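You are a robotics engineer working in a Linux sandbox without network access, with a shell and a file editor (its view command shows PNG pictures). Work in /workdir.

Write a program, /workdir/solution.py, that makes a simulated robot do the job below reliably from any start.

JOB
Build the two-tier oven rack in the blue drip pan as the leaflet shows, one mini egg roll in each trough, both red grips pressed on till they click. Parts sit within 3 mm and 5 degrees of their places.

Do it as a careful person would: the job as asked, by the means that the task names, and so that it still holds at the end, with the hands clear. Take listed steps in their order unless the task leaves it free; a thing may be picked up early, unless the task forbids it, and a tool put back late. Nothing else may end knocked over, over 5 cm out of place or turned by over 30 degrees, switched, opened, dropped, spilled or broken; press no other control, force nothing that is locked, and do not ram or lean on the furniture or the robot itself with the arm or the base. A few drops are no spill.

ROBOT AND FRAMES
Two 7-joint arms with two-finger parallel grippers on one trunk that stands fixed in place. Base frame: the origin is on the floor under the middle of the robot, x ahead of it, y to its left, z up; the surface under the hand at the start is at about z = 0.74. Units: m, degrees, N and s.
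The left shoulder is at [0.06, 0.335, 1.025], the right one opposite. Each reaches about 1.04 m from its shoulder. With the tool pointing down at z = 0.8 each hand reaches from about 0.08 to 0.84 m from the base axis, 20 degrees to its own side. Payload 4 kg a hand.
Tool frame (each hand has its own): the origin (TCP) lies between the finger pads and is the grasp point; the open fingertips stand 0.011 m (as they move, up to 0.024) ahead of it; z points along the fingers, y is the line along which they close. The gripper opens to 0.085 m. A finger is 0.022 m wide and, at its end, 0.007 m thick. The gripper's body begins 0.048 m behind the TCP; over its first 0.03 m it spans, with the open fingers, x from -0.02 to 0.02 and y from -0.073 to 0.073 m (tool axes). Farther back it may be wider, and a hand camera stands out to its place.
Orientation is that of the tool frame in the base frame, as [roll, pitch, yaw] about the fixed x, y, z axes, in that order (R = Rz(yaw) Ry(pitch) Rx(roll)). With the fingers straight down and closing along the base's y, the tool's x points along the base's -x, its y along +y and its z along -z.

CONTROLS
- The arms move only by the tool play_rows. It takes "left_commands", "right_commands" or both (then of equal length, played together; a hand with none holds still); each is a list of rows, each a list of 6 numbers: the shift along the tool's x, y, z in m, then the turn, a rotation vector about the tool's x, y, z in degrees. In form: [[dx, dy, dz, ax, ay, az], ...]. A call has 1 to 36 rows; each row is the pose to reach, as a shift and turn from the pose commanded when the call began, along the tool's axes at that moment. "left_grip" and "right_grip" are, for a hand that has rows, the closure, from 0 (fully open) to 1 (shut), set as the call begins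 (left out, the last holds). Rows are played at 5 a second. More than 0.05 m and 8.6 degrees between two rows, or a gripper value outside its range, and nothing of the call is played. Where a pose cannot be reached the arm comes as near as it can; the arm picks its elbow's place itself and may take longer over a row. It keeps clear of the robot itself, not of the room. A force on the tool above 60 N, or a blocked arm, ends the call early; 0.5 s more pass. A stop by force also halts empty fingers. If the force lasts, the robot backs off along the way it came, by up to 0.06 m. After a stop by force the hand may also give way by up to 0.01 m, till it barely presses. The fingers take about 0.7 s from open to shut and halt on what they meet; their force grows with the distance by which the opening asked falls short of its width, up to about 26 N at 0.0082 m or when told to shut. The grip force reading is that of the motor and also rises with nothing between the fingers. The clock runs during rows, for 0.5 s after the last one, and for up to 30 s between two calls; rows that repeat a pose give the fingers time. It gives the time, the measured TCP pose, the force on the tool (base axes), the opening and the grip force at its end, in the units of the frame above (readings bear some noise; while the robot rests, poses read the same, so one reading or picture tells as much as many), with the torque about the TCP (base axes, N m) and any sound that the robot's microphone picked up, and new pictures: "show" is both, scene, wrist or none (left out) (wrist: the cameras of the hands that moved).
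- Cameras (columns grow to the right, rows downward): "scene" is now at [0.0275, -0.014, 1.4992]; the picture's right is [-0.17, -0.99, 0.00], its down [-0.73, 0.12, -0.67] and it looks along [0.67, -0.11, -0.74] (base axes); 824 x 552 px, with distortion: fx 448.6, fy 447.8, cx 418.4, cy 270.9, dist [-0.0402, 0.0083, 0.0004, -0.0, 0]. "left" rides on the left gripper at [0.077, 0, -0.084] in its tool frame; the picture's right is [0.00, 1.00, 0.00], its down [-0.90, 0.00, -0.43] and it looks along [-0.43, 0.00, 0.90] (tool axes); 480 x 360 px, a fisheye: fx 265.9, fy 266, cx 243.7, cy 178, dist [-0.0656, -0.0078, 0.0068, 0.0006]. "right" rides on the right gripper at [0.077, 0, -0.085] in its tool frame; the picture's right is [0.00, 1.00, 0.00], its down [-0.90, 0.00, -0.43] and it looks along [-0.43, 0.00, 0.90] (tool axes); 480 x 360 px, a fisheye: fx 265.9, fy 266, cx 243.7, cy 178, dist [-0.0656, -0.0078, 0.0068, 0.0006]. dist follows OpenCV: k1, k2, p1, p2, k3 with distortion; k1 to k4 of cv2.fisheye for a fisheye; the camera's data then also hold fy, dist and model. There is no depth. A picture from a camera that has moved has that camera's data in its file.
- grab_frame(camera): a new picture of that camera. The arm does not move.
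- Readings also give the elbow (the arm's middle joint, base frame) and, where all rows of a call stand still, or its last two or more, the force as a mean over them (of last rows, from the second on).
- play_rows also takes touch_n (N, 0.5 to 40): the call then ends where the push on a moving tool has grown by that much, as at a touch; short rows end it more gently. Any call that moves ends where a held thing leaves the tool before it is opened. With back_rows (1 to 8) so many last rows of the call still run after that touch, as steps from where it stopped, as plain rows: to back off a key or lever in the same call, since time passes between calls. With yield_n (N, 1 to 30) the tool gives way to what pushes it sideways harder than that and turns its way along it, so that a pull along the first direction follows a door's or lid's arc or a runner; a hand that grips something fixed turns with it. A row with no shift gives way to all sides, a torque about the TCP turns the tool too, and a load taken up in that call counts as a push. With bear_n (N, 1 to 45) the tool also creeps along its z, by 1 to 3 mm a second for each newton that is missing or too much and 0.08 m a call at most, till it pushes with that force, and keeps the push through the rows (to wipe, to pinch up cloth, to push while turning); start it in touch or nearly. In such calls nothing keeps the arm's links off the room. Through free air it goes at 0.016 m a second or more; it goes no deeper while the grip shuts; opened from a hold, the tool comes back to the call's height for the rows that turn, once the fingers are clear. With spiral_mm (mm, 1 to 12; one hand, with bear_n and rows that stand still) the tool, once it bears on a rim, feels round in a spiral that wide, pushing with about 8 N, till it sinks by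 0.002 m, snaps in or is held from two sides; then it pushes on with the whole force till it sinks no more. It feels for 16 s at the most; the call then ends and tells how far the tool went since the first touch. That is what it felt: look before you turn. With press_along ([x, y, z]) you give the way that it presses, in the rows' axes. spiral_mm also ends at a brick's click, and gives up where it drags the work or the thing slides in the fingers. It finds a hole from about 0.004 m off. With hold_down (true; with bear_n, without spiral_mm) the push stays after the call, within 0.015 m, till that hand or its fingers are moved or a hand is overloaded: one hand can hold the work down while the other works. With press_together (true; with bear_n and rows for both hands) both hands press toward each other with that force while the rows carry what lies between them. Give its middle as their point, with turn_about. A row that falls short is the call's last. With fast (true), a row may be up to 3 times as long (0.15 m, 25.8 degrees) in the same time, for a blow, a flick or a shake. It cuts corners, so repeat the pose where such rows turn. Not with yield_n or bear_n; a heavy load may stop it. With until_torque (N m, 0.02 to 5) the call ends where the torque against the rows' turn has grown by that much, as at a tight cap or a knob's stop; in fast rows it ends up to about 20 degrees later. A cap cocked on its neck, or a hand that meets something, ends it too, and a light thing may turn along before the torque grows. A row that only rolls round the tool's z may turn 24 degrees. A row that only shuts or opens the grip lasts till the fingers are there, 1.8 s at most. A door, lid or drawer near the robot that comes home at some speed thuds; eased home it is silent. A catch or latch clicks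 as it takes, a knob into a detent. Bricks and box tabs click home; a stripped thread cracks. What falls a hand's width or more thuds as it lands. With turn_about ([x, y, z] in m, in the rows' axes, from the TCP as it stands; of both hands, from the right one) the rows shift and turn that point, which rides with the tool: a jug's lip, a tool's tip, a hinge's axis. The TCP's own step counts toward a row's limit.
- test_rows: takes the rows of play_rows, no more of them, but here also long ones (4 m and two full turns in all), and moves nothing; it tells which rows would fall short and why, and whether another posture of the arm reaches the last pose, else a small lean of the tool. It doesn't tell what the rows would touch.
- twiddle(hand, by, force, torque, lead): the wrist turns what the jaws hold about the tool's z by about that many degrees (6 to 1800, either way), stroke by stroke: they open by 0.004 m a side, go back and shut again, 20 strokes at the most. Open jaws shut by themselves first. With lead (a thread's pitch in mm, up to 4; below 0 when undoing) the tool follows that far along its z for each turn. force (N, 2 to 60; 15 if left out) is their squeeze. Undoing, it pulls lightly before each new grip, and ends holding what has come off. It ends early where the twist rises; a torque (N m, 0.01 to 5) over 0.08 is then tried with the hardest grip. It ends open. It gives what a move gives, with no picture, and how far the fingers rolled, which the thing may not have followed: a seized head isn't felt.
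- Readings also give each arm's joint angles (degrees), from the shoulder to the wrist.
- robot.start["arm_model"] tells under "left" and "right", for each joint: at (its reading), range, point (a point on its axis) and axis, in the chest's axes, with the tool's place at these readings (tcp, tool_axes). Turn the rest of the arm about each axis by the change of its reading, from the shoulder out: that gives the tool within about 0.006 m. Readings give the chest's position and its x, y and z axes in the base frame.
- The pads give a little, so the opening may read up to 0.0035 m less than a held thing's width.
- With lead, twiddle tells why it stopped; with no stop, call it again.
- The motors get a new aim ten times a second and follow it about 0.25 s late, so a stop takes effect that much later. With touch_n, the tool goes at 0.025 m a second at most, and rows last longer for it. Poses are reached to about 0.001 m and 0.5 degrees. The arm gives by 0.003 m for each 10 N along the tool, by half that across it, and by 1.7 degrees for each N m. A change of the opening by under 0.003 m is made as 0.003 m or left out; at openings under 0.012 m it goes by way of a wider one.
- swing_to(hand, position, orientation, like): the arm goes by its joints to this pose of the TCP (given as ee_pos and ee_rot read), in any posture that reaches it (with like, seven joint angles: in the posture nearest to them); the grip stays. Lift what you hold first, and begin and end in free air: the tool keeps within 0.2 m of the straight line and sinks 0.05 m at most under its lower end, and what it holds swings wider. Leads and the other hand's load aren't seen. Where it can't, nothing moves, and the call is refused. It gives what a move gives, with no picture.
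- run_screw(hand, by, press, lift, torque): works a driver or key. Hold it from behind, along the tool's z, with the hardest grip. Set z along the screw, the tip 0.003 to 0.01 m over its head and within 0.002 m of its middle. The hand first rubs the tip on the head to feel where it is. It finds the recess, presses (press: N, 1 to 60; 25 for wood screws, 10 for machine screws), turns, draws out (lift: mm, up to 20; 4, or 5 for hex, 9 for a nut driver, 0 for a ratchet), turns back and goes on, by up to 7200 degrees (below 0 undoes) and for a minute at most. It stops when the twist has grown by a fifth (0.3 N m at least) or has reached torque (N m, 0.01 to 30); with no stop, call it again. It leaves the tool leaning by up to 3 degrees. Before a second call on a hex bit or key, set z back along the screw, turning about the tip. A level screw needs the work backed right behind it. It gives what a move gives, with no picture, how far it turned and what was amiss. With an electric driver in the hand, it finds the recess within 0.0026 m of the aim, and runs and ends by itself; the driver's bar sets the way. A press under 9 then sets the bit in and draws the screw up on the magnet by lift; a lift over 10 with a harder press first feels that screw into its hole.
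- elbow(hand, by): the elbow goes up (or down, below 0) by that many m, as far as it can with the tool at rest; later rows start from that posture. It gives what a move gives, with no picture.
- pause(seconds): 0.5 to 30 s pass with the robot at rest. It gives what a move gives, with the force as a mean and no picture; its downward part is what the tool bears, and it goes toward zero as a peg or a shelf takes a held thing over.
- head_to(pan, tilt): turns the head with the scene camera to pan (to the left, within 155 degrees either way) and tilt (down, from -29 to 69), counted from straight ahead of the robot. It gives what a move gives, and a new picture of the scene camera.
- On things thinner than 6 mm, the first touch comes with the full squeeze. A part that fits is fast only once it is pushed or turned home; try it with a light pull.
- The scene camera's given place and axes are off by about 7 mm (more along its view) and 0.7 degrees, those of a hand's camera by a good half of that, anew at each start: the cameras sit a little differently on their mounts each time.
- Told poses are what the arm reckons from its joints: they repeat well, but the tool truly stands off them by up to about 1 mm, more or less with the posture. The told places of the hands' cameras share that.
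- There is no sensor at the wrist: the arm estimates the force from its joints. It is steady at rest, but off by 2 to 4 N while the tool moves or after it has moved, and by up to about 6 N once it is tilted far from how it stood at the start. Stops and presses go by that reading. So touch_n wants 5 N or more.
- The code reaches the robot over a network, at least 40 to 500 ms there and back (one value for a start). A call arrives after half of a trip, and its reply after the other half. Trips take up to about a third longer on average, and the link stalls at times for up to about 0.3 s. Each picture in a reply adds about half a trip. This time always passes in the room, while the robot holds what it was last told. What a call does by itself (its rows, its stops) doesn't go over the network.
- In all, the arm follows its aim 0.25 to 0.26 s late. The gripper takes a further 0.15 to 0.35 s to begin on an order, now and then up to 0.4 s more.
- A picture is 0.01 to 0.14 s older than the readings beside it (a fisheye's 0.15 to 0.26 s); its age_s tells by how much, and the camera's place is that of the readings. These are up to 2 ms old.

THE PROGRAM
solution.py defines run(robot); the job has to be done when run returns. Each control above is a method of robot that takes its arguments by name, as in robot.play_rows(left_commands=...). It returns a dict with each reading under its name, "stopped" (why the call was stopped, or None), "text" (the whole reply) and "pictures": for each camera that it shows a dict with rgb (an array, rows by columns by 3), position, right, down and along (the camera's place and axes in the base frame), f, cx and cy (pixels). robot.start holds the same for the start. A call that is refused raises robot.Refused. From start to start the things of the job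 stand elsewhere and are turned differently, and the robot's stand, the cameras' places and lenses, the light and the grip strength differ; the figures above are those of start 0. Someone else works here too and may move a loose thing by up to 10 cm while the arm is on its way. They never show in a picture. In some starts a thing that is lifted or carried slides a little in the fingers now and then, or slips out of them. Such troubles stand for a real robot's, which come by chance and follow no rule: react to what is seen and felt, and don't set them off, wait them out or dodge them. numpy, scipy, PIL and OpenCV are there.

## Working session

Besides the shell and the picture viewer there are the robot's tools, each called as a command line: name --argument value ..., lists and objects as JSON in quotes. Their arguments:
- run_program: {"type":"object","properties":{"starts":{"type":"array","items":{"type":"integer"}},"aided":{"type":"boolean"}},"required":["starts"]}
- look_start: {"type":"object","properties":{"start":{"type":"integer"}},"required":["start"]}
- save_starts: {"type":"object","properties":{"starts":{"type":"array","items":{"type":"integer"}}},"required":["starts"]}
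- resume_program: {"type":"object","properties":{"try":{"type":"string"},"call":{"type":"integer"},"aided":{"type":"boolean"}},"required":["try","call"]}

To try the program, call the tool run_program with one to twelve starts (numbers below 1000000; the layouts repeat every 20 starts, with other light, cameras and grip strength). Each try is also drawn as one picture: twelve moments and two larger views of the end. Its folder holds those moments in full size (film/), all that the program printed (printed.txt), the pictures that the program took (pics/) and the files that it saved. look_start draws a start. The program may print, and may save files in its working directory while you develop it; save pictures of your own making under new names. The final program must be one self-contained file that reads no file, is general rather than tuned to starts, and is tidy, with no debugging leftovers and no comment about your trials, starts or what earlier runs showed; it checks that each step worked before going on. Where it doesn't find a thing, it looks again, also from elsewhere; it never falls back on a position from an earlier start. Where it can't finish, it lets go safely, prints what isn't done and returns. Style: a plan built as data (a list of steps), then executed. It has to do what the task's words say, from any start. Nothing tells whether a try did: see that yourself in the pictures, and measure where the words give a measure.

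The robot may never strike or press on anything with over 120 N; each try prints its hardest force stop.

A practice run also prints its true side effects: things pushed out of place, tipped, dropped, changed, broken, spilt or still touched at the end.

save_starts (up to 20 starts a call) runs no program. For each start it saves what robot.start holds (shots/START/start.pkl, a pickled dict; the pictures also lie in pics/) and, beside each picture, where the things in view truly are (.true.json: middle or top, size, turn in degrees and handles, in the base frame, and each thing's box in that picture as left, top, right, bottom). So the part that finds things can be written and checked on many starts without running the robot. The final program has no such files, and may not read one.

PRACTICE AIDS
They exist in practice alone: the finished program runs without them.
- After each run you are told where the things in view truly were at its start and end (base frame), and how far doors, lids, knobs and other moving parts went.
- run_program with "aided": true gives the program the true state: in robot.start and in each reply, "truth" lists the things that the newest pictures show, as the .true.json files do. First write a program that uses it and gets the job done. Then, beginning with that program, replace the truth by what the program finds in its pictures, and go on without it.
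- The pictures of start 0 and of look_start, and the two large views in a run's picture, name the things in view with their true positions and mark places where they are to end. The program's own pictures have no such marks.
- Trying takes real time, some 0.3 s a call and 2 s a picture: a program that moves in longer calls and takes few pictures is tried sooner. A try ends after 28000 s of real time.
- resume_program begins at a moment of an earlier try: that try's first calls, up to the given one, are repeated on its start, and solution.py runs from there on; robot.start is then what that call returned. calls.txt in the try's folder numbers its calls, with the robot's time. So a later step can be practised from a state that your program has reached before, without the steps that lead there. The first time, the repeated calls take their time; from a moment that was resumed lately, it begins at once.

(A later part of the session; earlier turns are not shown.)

run_program --starts '[0,2,4,6,7,8]' --aided true

```text
start 0: the program ran to its end; ended at 777 s after 316 calls; force stops 0; side effects: mini roll0 broken; picture: runs/029_start0/film.png
truly, at the start (base frame, m): blue drip pan middle [0.626, -0.146, 0.749], turned -76.0 degrees; black lower rack middle [0.457, -0.426, 0.763], turned -94.0 degrees; silver upper rack middle [0.653, -0.443, 0.762], turned -95.0 degrees; rack leg middle [0.479, -0.093, 0.783], turned -99.0 degrees; rack leg middle [0.473, -0.132, 0.783], turned -99.0 degrees; rack leg middle [0.466, -0.172, 0.783], turned -99.0 degrees; rack leg middle [0.459, -0.211, 0.783], turned -99.0 degrees; mini egg roll middle [0.518, 0.224, 0.757], turned 7.0 degrees; mini egg roll middle [0.524, 0.172, 0.757], turned 7.0 degrees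; mini egg roll middle [0.53, 0.121, 0.757], turned 7.0 degrees; mini egg roll middle [0.536, 0.069, 0.757], turned 7.0 degrees; mini egg roll middle [0.637, 0.238, 0.757], turned 7.0 degrees; mini egg roll middle [0.643, 0.186, 0.757], turned 7.0 degrees; mini egg roll middle [0.649, 0.134, 0.757], turned 7.0 degrees; mini egg roll middle [0.655, 0.083, 0.757], turned 7.0 degrees; red grip middle [0.39, -0.178, 0.748], turned 45.0 degrees
truly, at the end (base frame, m): blue drip pan middle [0.626, -0.146, 0.749], turned -76.0 degrees; black lower rack middle [0.626, -0.147, 0.767], turned -76.0 degrees; silver upper rack middle [0.626, -0.147, 0.838], turned -76.0 degrees; rack leg middle [0.706, -0.23, 0.793], turned -116.0 degrees; rack leg middle [0.659, -0.036, 0.793], turned -66.0 degrees; rack leg middle [0.546, -0.064, 0.793], turned 34.0 degrees; rack leg middle [0.593, -0.258, 0.793], turned 155.0 degrees; mini egg roll middle [0.514, 0.243, 0.753], turned 6.0 degrees; mini egg roll middle [0.524, 0.172, 0.757], turned 7.0 degrees; mini egg roll middle [0.53, 0.121, 0.757], turned 7.0 degrees; mini egg roll middle [0.536, 0.069, 0.757], turned 7.0 degrees; mini egg roll middle [0.611, -0.083, 0.769], turned 14.0 degrees; mini egg roll middle [0.621, -0.126, 0.769], turned 14.0 degrees; mini egg roll middle [0.631, -0.169, 0.769], turned 14.0 degrees; mini egg roll middle [0.642, -0.211, 0.769], turned 14.0 degrees; red grip middle [0.65, -0.244, 0.858], turned -76.0 degrees
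[256] egg roll into the upper trough at -66 mm: the fingers met something on their way
[262] egg roll into the upper trough at -66 mm: the fingers met something on their way
[265]    WATCH mini egg roll [0.516, 0.242, 0.752] 6.0 113
[267] egg roll into the upper trough at -66 mm: the egg roll is not where it was
[283] SLID egg roll (-0.3 -1.0 132.4|-0.2 t11) in tool [  22.76  -15.25 -129.55]
[283] egg roll into the upper trough at -66 mm: the egg roll has slipped out of the hand
[298] egg roll into the upper trough at -66 mm: the egg roll is not where it was
[314] SLID egg roll (-0.6 -2.2 131.7|0.0 t11) in tool [  22.52  -14.23 -128.97]
[314] egg roll into the upper trough at -66 mm: the egg roll has slipped out of the hand
[316] not done: egg roll into the upper trough at -66 mm; egg roll into the upper trough at 66 mm; egg roll into the upper trough at -22 mm; egg roll into the upper trough at 22 mm
[316] cpu 71 views 86

start 2: the program ran to its end; ended at 683 s after 298 calls; force stops 0; side effects: none; picture: runs/029_start2/film.png
truly, at the start (base frame, m): blue drip pan middle [0.465, -0.221, 0.749], turned -90.0 degrees; black lower rack middle [0.295, -0.505, 0.763], turned -88.0 degrees; silver upper rack middle [0.483, -0.518, 0.762], turned 74.0 degrees; rack leg middle [0.335, -0.176, 0.783], turned -128.0 degrees; rack leg middle [0.311, -0.208, 0.783], turned -128.0 degrees; rack leg middle [0.286, -0.24, 0.783], turned -128.0 degrees; rack leg middle [0.262, -0.271, 0.783], turned -128.0 degrees; mini egg roll middle [0.344, 0.155, 0.757], turned 17.0 degrees; mini egg roll middle [0.359, 0.106, 0.757], turned 17.0 degrees; mini egg roll middle [0.374, 0.056, 0.757], turned 17.0 degrees; mini egg roll middle [0.389, 0.006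, 0.757], turned 17.0 degrees; mini egg roll middle [0.459, 0.19, 0.757], turned 17.0 degrees; mini egg roll middle [0.474, 0.14, 0.757], turned 17.0 degrees; mini egg roll middle [0.489, 0.09, 0.757], turned 17.0 degrees; mini egg roll middle [0.504, 0.041, 0.757], turned 17.0 degrees; red grip middle [0.22, 0.092, 0.748], turned -91.0 degrees
truly, at the end (base frame, m): blue drip pan middle [0.465, -0.221, 0.749], turned -90.0 degrees; black lower rack middle [0.465, -0.222, 0.767], turned -90.0 degrees; silver upper rack middle [0.465, -0.222, 0.838], turned 90.0 degrees; rack leg middle [0.523, -0.322, 0.793], turned 123.0 degrees; rack leg middle [0.524, -0.122, 0.793], turned 112.0 degrees; rack leg middle [0.407, -0.122, 0.793], turned -158.0 degrees; rack leg middle [0.407, -0.322, 0.793], turned -158.0 degrees; mini egg roll middle [0.465, -0.156, 0.841], turned 0.0 degrees; mini egg roll middle [0.465, -0.288, 0.841], turned 0.0 degrees; mini egg roll middle [0.465, -0.2, 0.841], turned 0.0 degrees; mini egg roll middle [0.465, -0.244, 0.841], turned 0.0 degrees; mini egg roll middle [0.465, -0.156, 0.769], turned 0.0 degrees; mini egg roll middle [0.466, -0.2, 0.769], turned 0.0 degrees; mini egg roll middle [0.465, -0.244, 0.769], turned 0.0 degrees; mini egg roll middle [0.466, -0.288, 0.769], turned 0.0 degrees; red grip middle [0.465, -0.122, 0.858], turned -90.0 degrees
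[298] cpu 30 views 75

start 4: the program ran to its end; ended at 647 s after 303 calls; force stops 0; side effects: none; picture: runs/029_start4/film.png
truly, at the start (base frame, m): blue drip pan middle [0.676, -0.161, 0.749], turned -91.0 degrees; black lower rack middle [0.438, -0.49, 0.763], turned 65.0 degrees; silver upper rack middle [0.693, -0.463, 0.762], turned 78.0 degrees; rack leg middle [0.545, -0.019, 0.783], turned -108.0 degrees; rack leg middle [0.533, -0.057, 0.783], turned -108.0 degrees; rack leg middle [0.52, -0.095, 0.783], turned -108.0 degrees; rack leg middle [0.508, -0.133, 0.783], turned -108.0 degrees; mini egg roll middle [0.512, 0.221, 0.757], turned 5.0 degrees; mini egg roll middle [0.517, 0.169, 0.757], turned 5.0 degrees; mini egg roll middle [0.522, 0.118, 0.757], turned 5.0 degrees; mini egg roll middle [0.526, 0.066, 0.757], turned 5.0 degrees; mini egg roll middle [0.632, 0.232, 0.757], turned 5.0 degrees; mini egg roll middle [0.636, 0.18, 0.757], turned 5.0 degrees; mini egg roll middle [0.641, 0.129, 0.757], turned 5.0 degrees; mini egg roll middle [0.646, 0.077, 0.757], turned 5.0 degrees; red grip middle [0.549, -0.217, 0.748], turned -57.0 degrees
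truly, at the end (base frame, m): blue drip pan middle [0.676, -0.161, 0.749], turned -91.0 degrees; black lower rack middle [0.677, -0.161, 0.767], turned 89.0 degrees; silver upper rack middle [0.677, -0.162, 0.838], turned 89.0 degrees; rack leg middle [0.733, -0.262, 0.793], turned 132.0 degrees; rack leg middle [0.736, -0.062, 0.793], turned -138.0 degrees; rack leg middle [0.62, -0.06, 0.793], turned 131.0 degrees; rack leg middle [0.618, -0.261, 0.793], turned 72.0 degrees; mini egg roll middle [0.676, -0.227, 0.769], turned -1.0 degrees; mini egg roll middle [0.677, -0.227, 0.841], turned -1.0 degrees; mini egg roll middle [0.677, -0.139, 0.841], turned -1.0 degrees; mini egg roll middle [0.676, -0.183, 0.841], turned -1.0 degrees; mini egg roll middle [0.678, -0.095, 0.769], turned -1.0 degrees; mini egg roll middle [0.677, -0.139, 0.769], turned -1.0 degrees; mini egg roll middle [0.676, -0.183, 0.769], turned -1.0 degrees; mini egg roll middle [0.678, -0.095, 0.841], turned -1.0 degrees; red grip middle [0.678, -0.062, 0.858], turned -91.0 degrees
[303] cpu 31 views 75

start 6: the program ran to its end; ended at 936 s after 396 calls; force stops 0; side effects: mini roll3 broken; picture: runs/029_start6/film.png
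truly, at the start (base frame, m): blue drip pan middle [0.687, -0.332, 0.749], turned 87.0 degrees; black lower rack middle [0.516, -0.549, 0.763], turned -85.0 degrees; silver upper rack middle [0.8, -0.602, 0.762], turned 16.0 degrees; rack leg middle [0.477, -0.197, 0.783], turned -78.0 degrees; rack leg middle [0.486, -0.237, 0.783], turned -78.0 degrees; rack leg middle [0.494, -0.276, 0.783], turned -78.0 degrees; rack leg middle [0.503, -0.315, 0.783], turned -78.0 degrees; mini egg roll middle [0.593, 0.094, 0.757], turned -22.0 degrees; mini egg roll middle [0.574, 0.046, 0.757], turned -22.0 degrees; mini egg roll middle [0.555, -0.002, 0.757], turned -22.0 degrees; mini egg roll middle [0.536, -0.051, 0.757], turned -22.0 degrees; mini egg roll middle [0.705, 0.05, 0.757], turned -22.0 degrees; mini egg roll middle [0.685, 0.002, 0.757], turned -22.0 degrees; mini egg roll middle [0.666, -0.047, 0.757], turned -22.0 degrees; mini egg roll middle [0.647, -0.095, 0.757], turned -22.0 degrees; red grip middle [0.537, -0.391, 0.748], turned -47.0 degrees
truly, at the end (base frame, m): blue drip pan middle [0.687, -0.332, 0.749], turned 87.0 degrees; black lower rack middle [0.687, -0.332, 0.767], turned -92.0 degrees; silver upper rack middle [0.687, -0.332, 0.838], turned 88.0 degrees; rack leg middle [0.749, -0.234, 0.793], turned 140.0 degrees; rack leg middle [0.625, -0.429, 0.793], turned 100.0 degrees; rack leg middle [0.633, -0.229, 0.793], turned 160.0 degrees; rack leg middle [0.741, -0.434, 0.793], turned 150.0 degrees; mini egg roll middle [0.686, -0.354, 0.769], turned -2.0 degrees; mini egg roll middle [0.69, -0.266, 0.841], turned -2.0 degrees; mini egg roll middle [0.688, -0.309, 0.841], turned -2.0 degrees; mini egg roll middle [0.545, -0.027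, 0.751], turned -22.0 degrees; mini egg roll middle [0.69, -0.266, 0.769], turned -2.0 degrees; mini egg roll middle [0.688, -0.31, 0.769], turned -2.0 degrees; mini egg roll middle [0.685, -0.398, 0.769], turned -2.0 degrees; mini egg roll middle [0.686, -0.397, 0.841], turned -2.0 degrees; red grip middle [0.691, -0.232, 0.858], turned -92.0 degrees
[318] egg roll into the upper trough at 22 mm: the fingers met something on their way
[321]    WATCH mini egg roll [0.547, -0.025, 0.751] -22.0 67
[323] egg roll into the upper trough at 22 mm: the egg roll is not where it was
[340] SLID egg roll (0.4 43.3 60.2|-0.5 t11) in tool [ -1.2  -35.48 -65.07]
[340] egg roll into the upper trough at 22 mm: the egg roll has slipped out of the hand
[353] egg roll into the upper trough at 22 mm: the egg roll is not where it was
[381] SLID egg roll (-1.1 42.6 60.4|-0.7 t11) in tool [ -3.33 -34.99 -65.02]
[381] egg roll into the upper trough at 22 mm: the egg roll has slipped out of the hand
[395] egg roll into the upper trough at 22 mm: the egg roll is not where it was
[396] not done: egg roll into the upper trough at 22 mm
[396] cpu 96 views 107

start 7: the program ran to its end; ended at 322 s after 129 calls; force stops 0; side effects: mini roll6 broken; picture: runs/029_start7/film.png
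truly, at the start (base frame, m): blue drip pan middle [0.601, -0.116, 0.749], turned -91.0 degrees; black lower rack middle [0.454, -0.416, 0.763], turned 100.0 degrees; silver upper rack middle [0.646, -0.366, 0.762], turned -96.0 degrees; rack leg middle [0.417, -0.069, 0.783], turned -75.0 degrees; rack leg middle [0.427, -0.108, 0.783], turned -75.0 degrees; rack leg middle [0.438, -0.146, 0.783], turned -75.0 degrees; rack leg middle [0.449, -0.185, 0.783], turned -75.0 degrees; mini egg roll middle [0.497, 0.267, 0.757], turned -7.0 degrees; mini egg roll middle [0.491, 0.215, 0.757], turned -7.0 degrees; mini egg roll middle [0.485, 0.163, 0.757], turned -7.0 degrees; mini egg roll middle [0.479, 0.112, 0.757], turned -7.0 degrees; mini egg roll middle [0.617, 0.253, 0.757], turned -7.0 degrees; mini egg roll middle [0.611, 0.201, 0.757], turned -7.0 degrees; mini egg roll middle [0.604, 0.149, 0.757], turned -7.0 degrees; mini egg roll middle [0.598, 0.098, 0.757], turned -7.0 degrees; red grip middle [0.428, 0.005, 0.748], turned -159.0 degrees
truly, at the end (base frame, m): blue drip pan middle [0.601, -0.116, 0.749], turned -91.0 degrees; black lower rack middle [0.601, -0.116, 0.767], turned 90.0 degrees; silver upper rack middle [0.646, -0.366, 0.762], turned -96.0 degrees; rack leg middle [0.417, -0.069, 0.783], turned -75.0 degrees; rack leg middle [0.427, -0.108, 0.783], turned -75.0 degrees; rack leg middle [0.438, -0.146, 0.783], turned -75.0 degrees; rack leg middle [0.449, -0.185, 0.783], turned -75.0 degrees; mini egg roll middle [0.601, -0.138, 0.769], turned 0.0 degrees; mini egg roll middle [0.491, 0.215, 0.757], turned -7.0 degrees; mini egg roll middle [0.485, 0.163, 0.757], turned -7.0 degrees; mini egg roll middle [0.479, 0.112, 0.757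], turned -7.0 degrees; mini egg roll middle [0.602, -0.05, 0.769], turned 0.0 degrees; mini egg roll middle [0.601, -0.094, 0.769], turned 0.0 degrees; mini egg roll middle [0.608, 0.167, 0.751], turned -8.0 degrees; mini egg roll middle [0.598, 0.098, 0.757], turned -7.0 degrees; red grip middle [0.428, 0.005, 0.748], turned -159.0 degrees
[97] egg roll into the lower trough at 66 mm: the fingers met something on their way
[100]    WATCH mini egg roll [0.608, 0.165, 0.751] -6.0 90
[102] egg roll into the lower trough at 66 mm: the egg roll is not where it was
[119] SLID egg roll (-0.0 -44.8 59.3|-0.3 t18) in tool [ 11.39  37.06 -63.46]
[119] egg roll into the lower trough at 66 mm: the egg roll has slipped out of the hand
[128] egg roll into the lower trough at 66 mm: the egg roll cannot be reached
[128] egg roll into the lower trough at 66 mm: the egg roll cannot be reached
[128] egg roll into the lower trough at 66 mm: the egg roll cannot be reached
[129] not done: egg roll into the lower trough at 66 mm; leg into the socket at 100, 58 mm; leg into the socket at -100, 58 mm; leg into the socket at -100, -58 mm; leg into the socket at 100, -58 mm; upper rack on to the legs; red grip on to the tab at -100 mm; red grip on to the tab at 100 mm; egg roll into the upper trough at -66 mm; egg roll into the upper trough at 66 mm; egg roll into the upper trough at -22 mm; egg roll into the upper trough at 22 mm
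[129] cpu 24 views 44

start 8: the program ran to its end; ended at 883 s after 320 calls; force stops 0; side effects: mini roll1 broken; picture: runs/029_start8/film.png
truly, at the start (base frame, m): blue drip pan middle [0.645, -0.128, 0.749], turned -85.0 degrees; black lower rack middle [0.447, -0.421, 0.763], turned -83.0 degrees; silver upper rack middle [0.642, -0.406, 0.762], turned -81.0 degrees; rack leg middle [0.476, -0.012, 0.783], turned -88.0 degrees; rack leg middle [0.477, -0.052, 0.783], turned -88.0 degrees; rack leg middle [0.479, -0.092, 0.783], turned -88.0 degrees; rack leg middle [0.48, -0.132, 0.783], turned -88.0 degrees; mini egg roll middle [0.466, 0.241, 0.757], turned 15.0 degrees; mini egg roll middle [0.479, 0.191, 0.757], turned 15.0 degrees; mini egg roll middle [0.493, 0.141, 0.757], turned 15.0 degrees; mini egg roll middle [0.507, 0.091, 0.757], turned 15.0 degrees; mini egg roll middle [0.582, 0.273, 0.757], turned 15.0 degrees; mini egg roll middle [0.595, 0.222, 0.757], turned 15.0 degrees; mini egg roll middle [0.609, 0.172, 0.757], turned 15.0 degrees; mini egg roll middle [0.622, 0.122, 0.757], turned 15.0 degrees; red grip middle [0.4, -0.026, 0.748], turned -61.0 degrees
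truly, at the end (base frame, m): blue drip pan middle [0.645, -0.128, 0.749], turned -85.0 degrees; black lower rack middle [0.645, -0.127, 0.767], turned -85.0 degrees; silver upper rack middle [0.646, -0.126, 0.838], turned -85.0 degrees; rack leg middle [0.712, -0.221, 0.793], turned 156.0 degrees; rack leg middle [0.695, -0.022, 0.793], turned 156.0 degrees; rack leg middle [0.579, -0.032, 0.793], turned 97.0 degrees; rack leg middle [0.597, -0.231, 0.793], turned 157.0 degrees; mini egg roll middle [0.64, -0.061, 0.841], turned 5.0 degrees; mini egg roll middle [0.487, 0.174, 0.751], turned 16.0 degrees; mini egg roll middle [0.494, 0.139, 0.757], turned 15.0 degrees; mini egg roll middle [0.507, 0.091, 0.757], turned 15.0 degrees; mini egg roll middle [0.64, -0.062, 0.769], turned 5.0 degrees; mini egg roll middle [0.643, -0.106, 0.769], turned 5.0 degrees; mini egg roll middle [0.648, -0.15, 0.769], turned 5.0 degrees; mini egg roll middle [0.652, -0.193, 0.769], turned 5.0 degrees; red grip middle [0.637, -0.026, 0.858], turned -86.0 degrees
[255] egg roll into the upper trough at 66 mm: the fingers met something on their way
[258]    WATCH mini egg roll [0.488, 0.174, 0.751] 16.0 111
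[260] egg roll into the upper trough at 66 mm: the egg roll is not where it was
[276] SLID egg roll (-2.4 -0.0 132.4|-0.4 t11) in tool [  20.18   33.81 -126.39]
[276] egg roll into the upper trough at 66 mm: the egg roll has slipped out of the hand
[289] egg roll into the upper trough at 66 mm: the egg roll is not where it was
[306] SLID egg roll (-1.7 0.1 131.8|-0.6 t11) in tool [  -1.74   15.59 -130.92]
[306] egg roll into the upper trough at 66 mm: the egg roll has slipped out of the hand
[319] egg roll into the upper trough at 66 mm: the egg roll is not where it was
[320] not done: egg roll into the upper trough at 66 mm; egg roll into the upper trough at -22 mm; egg roll into the upper trough at 22 mm
[320] cpu 71 views 91
```

```bash
cd /workdir; wc -l src/*.py; cat src/a_geometry.py src/b_shapes.py
```

```text
   83 src/a_geometry.py
  189 src/b_shapes.py
  220 src/c_vision.py
  170 src/d_arm.py
  220 src/e_bench.py
  360 src/f_job.py
 1242 total
"""Builds the two-tier egg roll rack in its drip pan with the right arm and that hand's camera.

Parts are found by matching their outlines to the camera's pictures. Every step of PLAN looks at its
part, chooses a grasp that suits both ends of the move, seats the part by touch and looks at the result.
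"""
from collections import Counter
from contextlib import suppress
from dataclasses import dataclass, replace
from functools import cache
from itertools import product, takewhile
from operator import itemgetter

import cv2
import numpy as np
from numpy.linalg import inv, norm
from scipy.linalg import block_diag
from scipy.spatial.transform import Rotation

MM = 1e-3
TABLE = 0.74
X, Y, Z = np.eye(3)


class Trouble(Exception):
    """Something did not go as planned; the step starts over from a fresh look."""


# ---------------------------------------------------------------- poses (4 x 4 matrices)

def moved(offset):
    pose = np.eye(4)
    pose[:3, 3] = offset
    return pose


def turned(axes, degrees):
    pose = np.eye(4)
    pose[:3, :3] = Rotation.from_euler(axes, degrees, degrees=True).as_matrix()
    return pose


def nudged(twist):
    """The pose of a shift in m followed by a rotation vector in degrees."""
    pose = moved(twist[:3])
    pose[:3, :3] = Rotation.from_rotvec(twist[3:6], degrees=True).as_matrix()
    return pose


def twist_of(pose):
    return np.r_[pose[:3, 3], Rotation.from_matrix(pose[:3, :3]).as_rotvec(degrees=True)]


def carried(pose, points):
    return points @ pose[:3, :3].T + pose[:3, 3]


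def raised(pose, height):
    return moved(height * Z) @ pose


def backed(tool, distance):
    return tool @ moved(-distance * Z)


def apart(a, b):
    """Distance in m and angle in degrees between two poses."""
    twist = twist_of(inv(a) @ b)
    return norm(twist[:3]), norm(twist[3:])


def close(a, b, distance, angle):
    return all(np.less(apart(a, b), (distance, angle)))


def near_angle(angle, middle):
    return (angle - middle + 180) % 360 - 180 + middle


def beyond(value, low, high, scale):
    """A cost that is zero between low and high and reaches one at scale outside them."""
    return (np.maximum(0, np.maximum(low - value, value - high)) / scale) ** 2


# ---------------------------------------------------------------- shapes (convex pieces, given in mm)

def box(xs, ys, zs):
    return np.array(list(product(xs, ys, zs))) * MM


def rings(x, y, *levels):
    """Upright circles about (x, y), one for each (z, radius)."""
    angles = np.radians(np.arange(0, 360, 18))
    return np.array([(x + r * np.cos(a), y + r * np.sin(a), z) for z, r in levels for a in angles]) * MM


def rounded(half_x, half_y, radius, z):
    angles = np.radians([0, 22, 45, 68, 90])
    return np.array([(sx * (half_x - radius + radius * np.cos(a)), sy * (half_y - radius + radius * np.sin(a)), z)
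                     for sx, sy, a in product((1, -1), (1, -1), angles)]) * MM


def wire(corners, radius):
    """One piece for each straight stretch of a bent wire."""
    corners = np.array(corners, float)
    pieces = []
    for start, end in zip(corners, corners[1:]):
        section = Rotation.align_vectors([end - start], [Z])[0].apply(rings(0, 0, (0, radius))[::2])
        pieces.append(np.vstack([section + start * MM, section + end * MM]))
    return pieces


SOCKETS = [(100, 58), (-100, 58), (-100, -58), (100, -58)]


def rack_bars(levels, inner=0):
    sides = [box((-100, 100), (y - 1.6, y + 1.6), levels) for y in (-58, 58)]
    return sides + [box((x - 1.6, x + 1.6), (np.sign(y) * inner, y), levels) for x, y in SOCKETS]


def rack_wires(radius, low, high):
    xs = [-100, *range(-88, 89, 22), 100]
    return [piece for y in (-25, 25)
            for piece in wire([(x, y, low if x % 44 == 22 else high) for x in xs], radius)]


def rack_body():
    sockets = [rings(x, y, (0, 8.7), (25.5, 8.7)) for x, y in SOCKETS]
    return sockets + rack_bars((15, 23.3)) + rack_wires(1.6, 6.5, 22)


def rack_handles():
    loop = [(-15.6, 23), (-15.6, 40.6), (-12.6, 43.6), (12.6, 43.6), (15.6, 40.6), (15.6, 23)]
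    return [piece for x in (-100, 100) for piece in wire([(x, y, z) for y, z in loop], 1.6)]


def socket_rims():
    return [np.array([(x + r * np.cos(a), y + r * np.sin(a), 25.3) for r in (4.4, 8.7)
                      for a in np.radians(start + np.array([0, 20, 40]))]) * MM
            for x, y in SOCKETS for start in range(0, 360, 40)]


def rack_tabs(levels):
    return [box((x - 1.6, x + 1.6), (-12, 12), levels) for x in (-100, 100)]


def fingertip(gap):
    """How far the fingertips stand ahead of the TCP at this opening."""
    return 0.011 + 0.935 * (np.sqrt(0.05715 ** 2 - (gap / 2 - 0.0049) ** 2) - 0.04304)


def finger_pieces(gap):
    half, tip = gap / 2 / MM, fingertip(gap) / MM
    links = [[(11, 0, 7.5, tip), (11, 0, 7.5, tip - 38)],
             [(7, 6, 10, tip - 9), (7, 6, 14, tip - 42)],
             [(16, 1, 14, tip - 41), (20, 7 - half, 24 - half, -92)],
             [(14, 12, 31, tip - 45), (14, 12, 33, tip - 56), (14, 30 - half, 70 - half, -78)]]
    return [np.vstack([box((-x, x), (side * (half + inner), side * (half + outer)), (z,))
                       for x, inner, outer, z in link]) for side in (1, -1) for link in links]


PALM = box((-28, 28), (-40, 40), (-64, -90))
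BODY = np.vstack([PALM, rings(0, 0, *[(z, 46) for z in (-100, -130, -180, -240, -310)])[::2],
                  box((66, 88), (-13, 0, 13), (-80, -90)), box((76, 99), (-13, 0, 13), (-101, -112)),
                  box((65, 88), (-46, -23, 0, 23, 46), (-138, -178))])

# Each shade is high on its part and low on whatever the part may lie on.
WOOD = np.array([190.0, 148.0, 99.0])


def blueness(r, g, b):
    return b - r


def blackness(r, g, b):
    return np.minimum(np.minimum(r, g), b) - 1.5 * np.maximum(np.maximum(r, g), b)


def paleness(r, g, b):
    return -abs(r - b)


def greyness(r, g, b):
    return 2 * (b - 0.52 * r)


def redness(r, g, b):
    return r + b - 2 * g


def creaminess(r, g, b):
    return 3 * np.minimum(g - 0.78 * r, g - b)


@dataclass(frozen=True)
class Hold:
    """One way to take a part: the jaws close along axis, their tips depth past point."""
    axis: tuple
    width: float
    opening: float
    depth: float
    point: tuple = (0, 0, 0)


def round_about(axis, first, angles):
    return [tuple(turned(axis, angle)[:3, :3] @ first) for angle in angles]


@dataclass(frozen=True, eq=False)
class Shape:
    name: str
    count: int
    shade: callable
    solid: list              # pieces that fill the part
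    rests: list              # poses in which it may lie, above the table
    holds: list = ()
    faces: list = None       # pieces that show its shade, where the rest only mirrors the room
    contrast: float = 0.0    # how much a step in brightness, up or down, counts as its edge
    tone: float = -np.inf    # the least shade inside its outline, where others share that outline
    rounding: float = 0.001
    standoff: float = 0.055  # how far the hand stays back to look at it


RACK_HOLDS = [Hold(tuple(Y), 0.054, 0.066, 0.014, (0, 0, 0.022))]
FLAT, ON_END = turned('y', 90), turned('x', 90)

PAN = Shape('drip pan', 1, blueness, [np.vstack([rounded(115.7, 74, 12.5, 17), rounded(114.5, 72.8, 12, 1)])],
            [np.eye(4)])
LOWER = Shape('lower rack', 1, blackness, rack_body() + rack_handles(), [np.eye(4)], RACK_HOLDS, standoff=0.11)
LOWER_ON_BLUE = replace(LOWER, shade=paleness, contrast=1.5,
                        faces=socket_rims() + rack_bars((23,)) + rack_handles() + rack_wires(1.4, 6.8, 22.3))
UPPER = Shape('upper rack', 1, greyness, rack_body() + rack_tabs((23, 43)), [np.eye(4)], RACK_HOLDS, standoff=0.1,
              faces=[rings(x, y, (25.3, 8.9)) for x, y in SOCKETS] + rack_bars((22.8,), inner=12)
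              + rack_wires(1.1, 7.3, 22.7) + rack_tabs((42.8,)))
ROLL = Shape('egg roll', 8, creaminess,
             [rings(0, 0, *[(side * z, r) for side in (1, -1)
                            for z, r in ((36, 12.9), (41.4, 11.2), (43.8, 7.4))])[:, ::-1]],
             [moved(0.017 * Z)],
             [Hold(axis, 0.025, 0.032, 0.007) for axis in round_about('x', Y, (-15, -11, -7, 7, 11, 15))],
             contrast=1.5, tone=0.035, rounding=0.012)
LEG = Shape('leg', 4, greyness, [rings(0, 0, (-23, 7.5), (23, 7.5)), rings(0, 0, (-37, 3.5), (37, 3.5))],
            [moved(0.043 * Z)],
            [Hold(axis, 0.015, 0.03, 0.01, (0, 0, 0.005)) for axis in round_about('z', Y, range(0, 180, 10))],
            faces=[rings(0, 0, (23, 7.5)), rings(0, 0, (36.5, 3))], rounding=0.003)
GRIP = Shape('red grip', 2, redness,
             [np.vstack([rounded(4 + 4 * np.cos(a), 18 + 4 * np.cos(a), 4 * np.cos(a), side * (10 + 4 * np.sin(a)))
                         for side in (1, -1) for a in np.radians([0, 30, 60, 90])])],
             [moved(0.008 * Z) @ FLAT, moved(0.014 * Z), moved(0.022 * Z) @ ON_END],
             [Hold(tuple(X), 0.016, 0.03, 0.006), Hold(tuple(Y), 0.044, 0.056, 0.005),
              Hold(tuple(Z), 0.028, 0.04, 0.005)],
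             rounding=0.004)
FRAMES = (PAN, LOWER, UPPER)


@dataclass(eq=False)
class Part:
    shape: Shape
    pose: np.ndarray
    base: 'Part' = None      # what it has been built on to

    @property
    def place(self):
        return self.pose[:3, 3]

    @property
    def looks(self):
        return LOWER_ON_BLUE if self.shape is LOWER and self.place[2] > TABLE + 0.002 else self.shape

    @property
    def bottom(self):
        return carried(self.pose, np.vstack(self.shape.solid))[:, 2].min()
```

```bash
cd /workdir; cat src/c_vision.py
```

```text
# ---------------------------------------------------------------- seeing

@dataclass
class Lens:
    """What is learnt about the hand camera: its pose on the tool and its colour balance."""
    mount: np.ndarray
    gains: np.ndarray = 1.0
    slack: tuple = (0.005, 0.005, 0.005, 0.5, 0.5, 0.5)


class View:
    """One fisheye picture with the pose of the hand that took it."""

    def __init__(self, picture, tool, gap, lens):
        self.picture, self.tool, self.gap, self.lens = picture, tool, gap, lens
        rows, columns = np.indices(picture['rgb'].shape[:2])
        self.blind = np.hypot(columns - picture['cx'], rows - picture['cy']) > 250
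        self.blind[:4] = self.blind[-4:] = self.blind[:, :4] = self.blind[:, -4:] = True
        self.blind |= self.cover(finger_pieces(gap) + [PALM], tool, 3)

    @property
    def camera(self):
        return self.tool @ self.lens.mount

    def shade(self, shape):
        """The picture in the shape's shade and in plain brightness, both relative to the light round about."""
        rgb = (self.picture['rgb'] * self.lens.gains).astype(np.float32)
        light = cv2.GaussianBlur(rgb.max(axis=2), (0, 0), 10) + 30
        return np.dstack([shape.shade(*rgb.transpose(2, 0, 1)) / light, shape.contrast * rgb[..., 1] / light])

    def pixels(self, points):
        """Where points given in the camera's frame show in the picture."""
        lens = self.picture
        off_axis = np.hypot(points[..., 0], points[..., 1]) + 1e-12
        angle = np.minimum(np.arctan2(off_axis, points[..., 2]), 1.5)
        scale = angle * np.polyval([*lens['dist'][::-1], 1], angle ** 2) / off_axis
        return points[..., :2] * scale[..., None] * (lens['f'], lens['fy']) + (lens['cx'], lens['cy'])

    def shows(self, point):
        point = carried(inv(self.camera), point)
        return norm(point) < 0.5 and not sample(self.blind, self.pixels(point))

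    def rims(self, pieces, pose):
        """The outline of each piece as a closed chain of points in the camera's frame, some 3 px apart."""
        to_camera = inv(self.camera) @ pose
        for piece in pieces:
            points = carried(to_camera, piece)
            middle = points.mean(axis=0) / norm(points.mean(axis=0))
            depth = points @ middle
            if middle[2] < 0.1 or depth.min() < 0.005:
                continue
            across = np.array([middle[2], 0, -middle[0]]) / np.hypot(middle[0], middle[2])
            flat = points @ np.c_[across, np.cross(middle, across)] / depth[:, None] * self.picture['f']
            hull = cv2.convexHull(flat.astype(np.float32), returnPoints=False).ravel()
            hull = np.r_[hull, hull[0]]
            length = np.r_[0, np.cumsum(norm(np.diff(flat[hull], axis=0), axis=1))]
            stops = np.linspace(0, length[-1], max(12, int(length[-1] / 3)), endpoint=False)
            yield np.stack([np.interp(stops, length, column) for column in points[hull].T], axis=1)

    def fill(self, rims):
        mask = np.zeros(self.picture['rgb'].shape[:2], np.uint8)
        for rim in rims:
            cv2.fillPoly(mask, [np.round(self.pixels(rim) * 8).astype(np.int32)], 1, shift=3)
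        return mask

    def cover(self, pieces, pose, margin):
        return cv2.dilate(self.fill(self.rims(pieces, pose)), np.ones((margin, margin), np.uint8)) > 0

    def outline(self, pieces, pose, hidden):
        """Points on the visible silhouette (in the part's frame), their pixels and outward normals."""
        rims = list(self.rims(pieces, pose))
        if not rims:
            return np.zeros((0, 3)), np.zeros((0, 2)), np.zeros((0, 2))
        chains = [self.pixels(rim) for rim in rims]
        along = np.vstack([np.roll(chain, -1, 0) - np.roll(chain, 1, 0) for chain in chains])
        normals = along[:, ::-1] * (1, -1) / (norm(along, axis=1, keepdims=True) + 1e-9)
        pixels, inside = np.vstack(chains), self.fill(rims)
        seen = (sample(hidden, pixels) == 0) & (sample(inside, pixels + 2 * normals) == 0)
        seen &= sample(inside, pixels + 3.5 * normals) == 0
        return carried(inv(pose) @ self.camera, np.vstack(rims)[seen]), pixels[seen], normals[seen]


def sample(image, pixels):
    """The image's values at these pixels: nearest for masks, interpolated otherwise."""
    if image.dtype != np.float32:
        columns, rows = np.moveaxis(np.round(pixels).astype(int).clip(0, np.array(image.shape[::-1]) - 1), -1, 0)
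        return image[rows, columns]
    if not pixels.size:
        return np.zeros(pixels.shape[:-1] + image.shape[2:], np.float32)
    return cv2.remap(image, pixels.astype(np.float32), None, cv2.INTER_CUBIC, borderMode=cv2.BORDER_REPLICATE)


def tone(views, shape, pose):
    """The shade that two thirds of the area inside the shape's outline have at least."""
    inside = [view.shade(shape)[view.cover(shape.solid, pose, 1) & ~view.blind, 0] for view in views]
    return np.percentile(np.concatenate([[0], *inside]), 33)


def edges_near(shade, pixels, normals, span):
    """How far out along each normal the shade falls most steeply; NaN where it does not fall."""
    steps = np.arange(-span - 1, span + 1.1, 0.5)
    lines = pixels[:, None] + steps[:, None] * normals[:, None]
    sideways = normals[:, None, ::-1] * (1, -1)
    profile = sum(sample(shade, lines + k * sideways) for k in (-1, 0, 1)) / 3
    change, steps = profile[:, :-3] - profile[:, 3:], (steps[:-3] + steps[3:]) / 2
    fall = change[..., 0] + abs(change[..., 1])
    before, here, after = fall[:, :-2], fall[:, 1:-1], fall[:, 2:]
    peaks = (here >= before) & (here > after) & (here > 0.07)
    best = np.arange(len(pixels)), np.argmax(peaks * here * np.exp(-0.5 * (steps[1:-1] / span) ** 2), axis=1)
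    fine = 0.25 * (before - after)[best] / np.minimum((before - 2 * here + after)[best], -1e-9)
    return np.where(peaks[best], steps[1:-1][best[1]] + fine, np.nan)


@dataclass
class Match:
    pose: np.ndarray
    lens_offset: np.ndarray
    share: float             # the share of the visible outline that lies on an edge
    witnesses: int           # the number of views that show a fair stretch of it


DRIFT = 0.8                  # how far, in px, views from different postures of the arm disagree


def match(views, shape, pose, slack, covers=(), pivot=None, spans=(8, 5, 3, 2, 2)):
    """Moves the shape from pose till its outline lies on the edges of the views.

    slack is how far it may be off along and about the pivot's axes (m, degrees); covers are parts
    that may hide it. The camera moves on its mount too, within the slack of the lens.
    """
    pivot = moved(pose[:3, 3]) if pivot is None else pivot
    scales = np.r_[slack, views[0].lens.slack]
    free = np.flatnonzero(scales)
    drift = DRIFT * (len(views) > 1)
    shades = [view.shade(shape) for view in views]
    hidden = [view.blind | view.cover([carried(part.pose, piece) for part in covers for piece in part.shape.solid],
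                                      np.eye(4), 5) for view in views]

    def unpack(state):
        values = np.zeros(len(scales))
        values[free] = state[:len(free)] * scales[free]
        return pivot @ nudged(values[:6]) @ inv(pivot) @ pose, nudged(values[6:])

    def misses(state):
        guess, offset = unpack(state)
        return in_picture @ state[len(free):] + np.concatenate([
            ((view.pixels(carried(inv(view.camera @ offset) @ guess, points)) - edges) * normals).sum(axis=1)
            for view, (points, edges, normals) in zip(views, pairs)])

    state = np.zeros(len(free) + 1 + 2 * len(views))     # the poses, the outline's swell, each view's drift
    unit = np.eye(len(state))
    for span in spans:
        guess, offset = unpack(state)
        pairs, visible = [], 0
        for view, shade, mask, shift in zip(views, shades, hidden, drift * state[len(free) + 1:].reshape(-1, 2)):
            points, pixels, normals = view.outline(shape.faces or shape.solid,
                                                   view.camera @ inv(view.camera @ offset) @ guess, mask)
            out = edges_near(shade, pixels + shift, normals, span)
            hit = ~np.isnan(out)
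            pairs.append((points[hit], (pixels + shift + out[:, None] * normals)[hit], normals[hit]))
            visible += len(points)
        in_picture = np.insert(drift * block_diag(*[normals for _, _, normals in pairs]), 0, 0.3, axis=1)
        for _ in range(3):
            miss = misses(state)
            slopes = np.column_stack([*[(misses(state + 1e-3 * step) - miss) / 1e-3 for step in unit[:len(free)]],
                                      in_picture])
            weights = 1 / (1 + (miss / max(0.6, span / 4)) ** 2)
            state -= np.linalg.solve(slopes.T @ (slopes * weights[:, None]) + unit, slopes.T @ (weights * miss) + state)
    hits = np.split(abs(misses(state)) < 1.2, np.cumsum([len(points) for points, _, _ in pairs]))
    counts = np.array([part.sum() for part in hits])
    return Match(*unpack(state), counts.sum() / max(visible, 1), (counts >= 8).sum())


CELL = 0.002
AREA = np.stack(np.meshgrid(np.arange(0.12, 1.0, CELL), np.arange(-0.8, 0.45, CELL), indexing='ij'), axis=-1)


def plan_view(views, shape, height):
    """The shape's shade on a level plane over AREA, as the views that see each spot agree on it."""
    points = np.dstack([AREA, np.full(AREA.shape[:2], height)])
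    total, seen = np.zeros((2, *AREA.shape[:2]), np.float32)
    for view in views:
        pixels = view.pixels(carried(inv(view.camera), points))
        weight = ~sample(view.blind, pixels) / norm(points - view.camera[:3, 3], axis=2) ** 4
        total += weight * sample(view.shade(shape)[..., 0].clip(-0.8, 0.6), pixels)
        seen += weight
    unseen = seen == 0
    plan = total / (seen + unseen)
    plan[unseen] = np.median(plan[~unseen])
    return plan


def stencil(pieces, pose):
    """A filter that gives the mean inside the pieces' plan less the mean just around it."""
    half = int(norm(carried(pose, np.vstack(pieces))[:, :2], axis=1).max() / CELL) + 6
    mask = np.zeros((2 * half + 1,) * 2, np.uint8)
    for piece in pieces:
        corners = (carried(pose, piece)[:, 1::-1] / CELL + half) * 8
        cv2.fillConvexPoly(mask, cv2.convexHull(np.round(corners).astype(np.int32)), 1, shift=3)
    around = cv2.dilate(mask, np.ones((9, 9), np.uint8)) - cv2.dilate(mask, np.ones((3, 3), np.uint8))
    return (mask / mask.sum() - around / around.sum()).astype(np.float32)


def likely_poses(views, shape, rest, count):
    """The spots and turns at which the shape, lying as rest says, best fits the views."""
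    pieces = shape.faces or shape.solid
    points = carried(rest, np.vstack(pieces))
    plan = plan_view(views, shape, np.median(points[:, 2]))
    radius = norm(points[:, :2], axis=1).max()
    yaws = np.linspace(0, 180, int(radius / 0.002), endpoint=False)
    girth = cv2.distanceTransform(np.uint8(stencil(pieces, rest) > 0), cv2.DIST_L2, 3).max()
    plan = cv2.morphologyEx(cv2.GaussianBlur(plan, (0, 0), 0.7), cv2.MORPH_TOPHAT, np.ones((2 * int(girth) + 7,) * 2))
    fits = np.stack([cv2.filter2D(plan, -1, stencil(pieces, turned('z', yaw) @ rest)) for yaw in yaws])
    best = fits.max(axis=0)
    for _ in range(count):
        spot = np.unravel_index(best.argmax(), best.shape)
        yield moved([*AREA[spot], 0]) @ turned('z', yaws[fits[(slice(None), *spot)].argmax()]) @ rest
        best[norm(AREA - AREA[spot], axis=2) < min(radius, 0.03)] = -1
```

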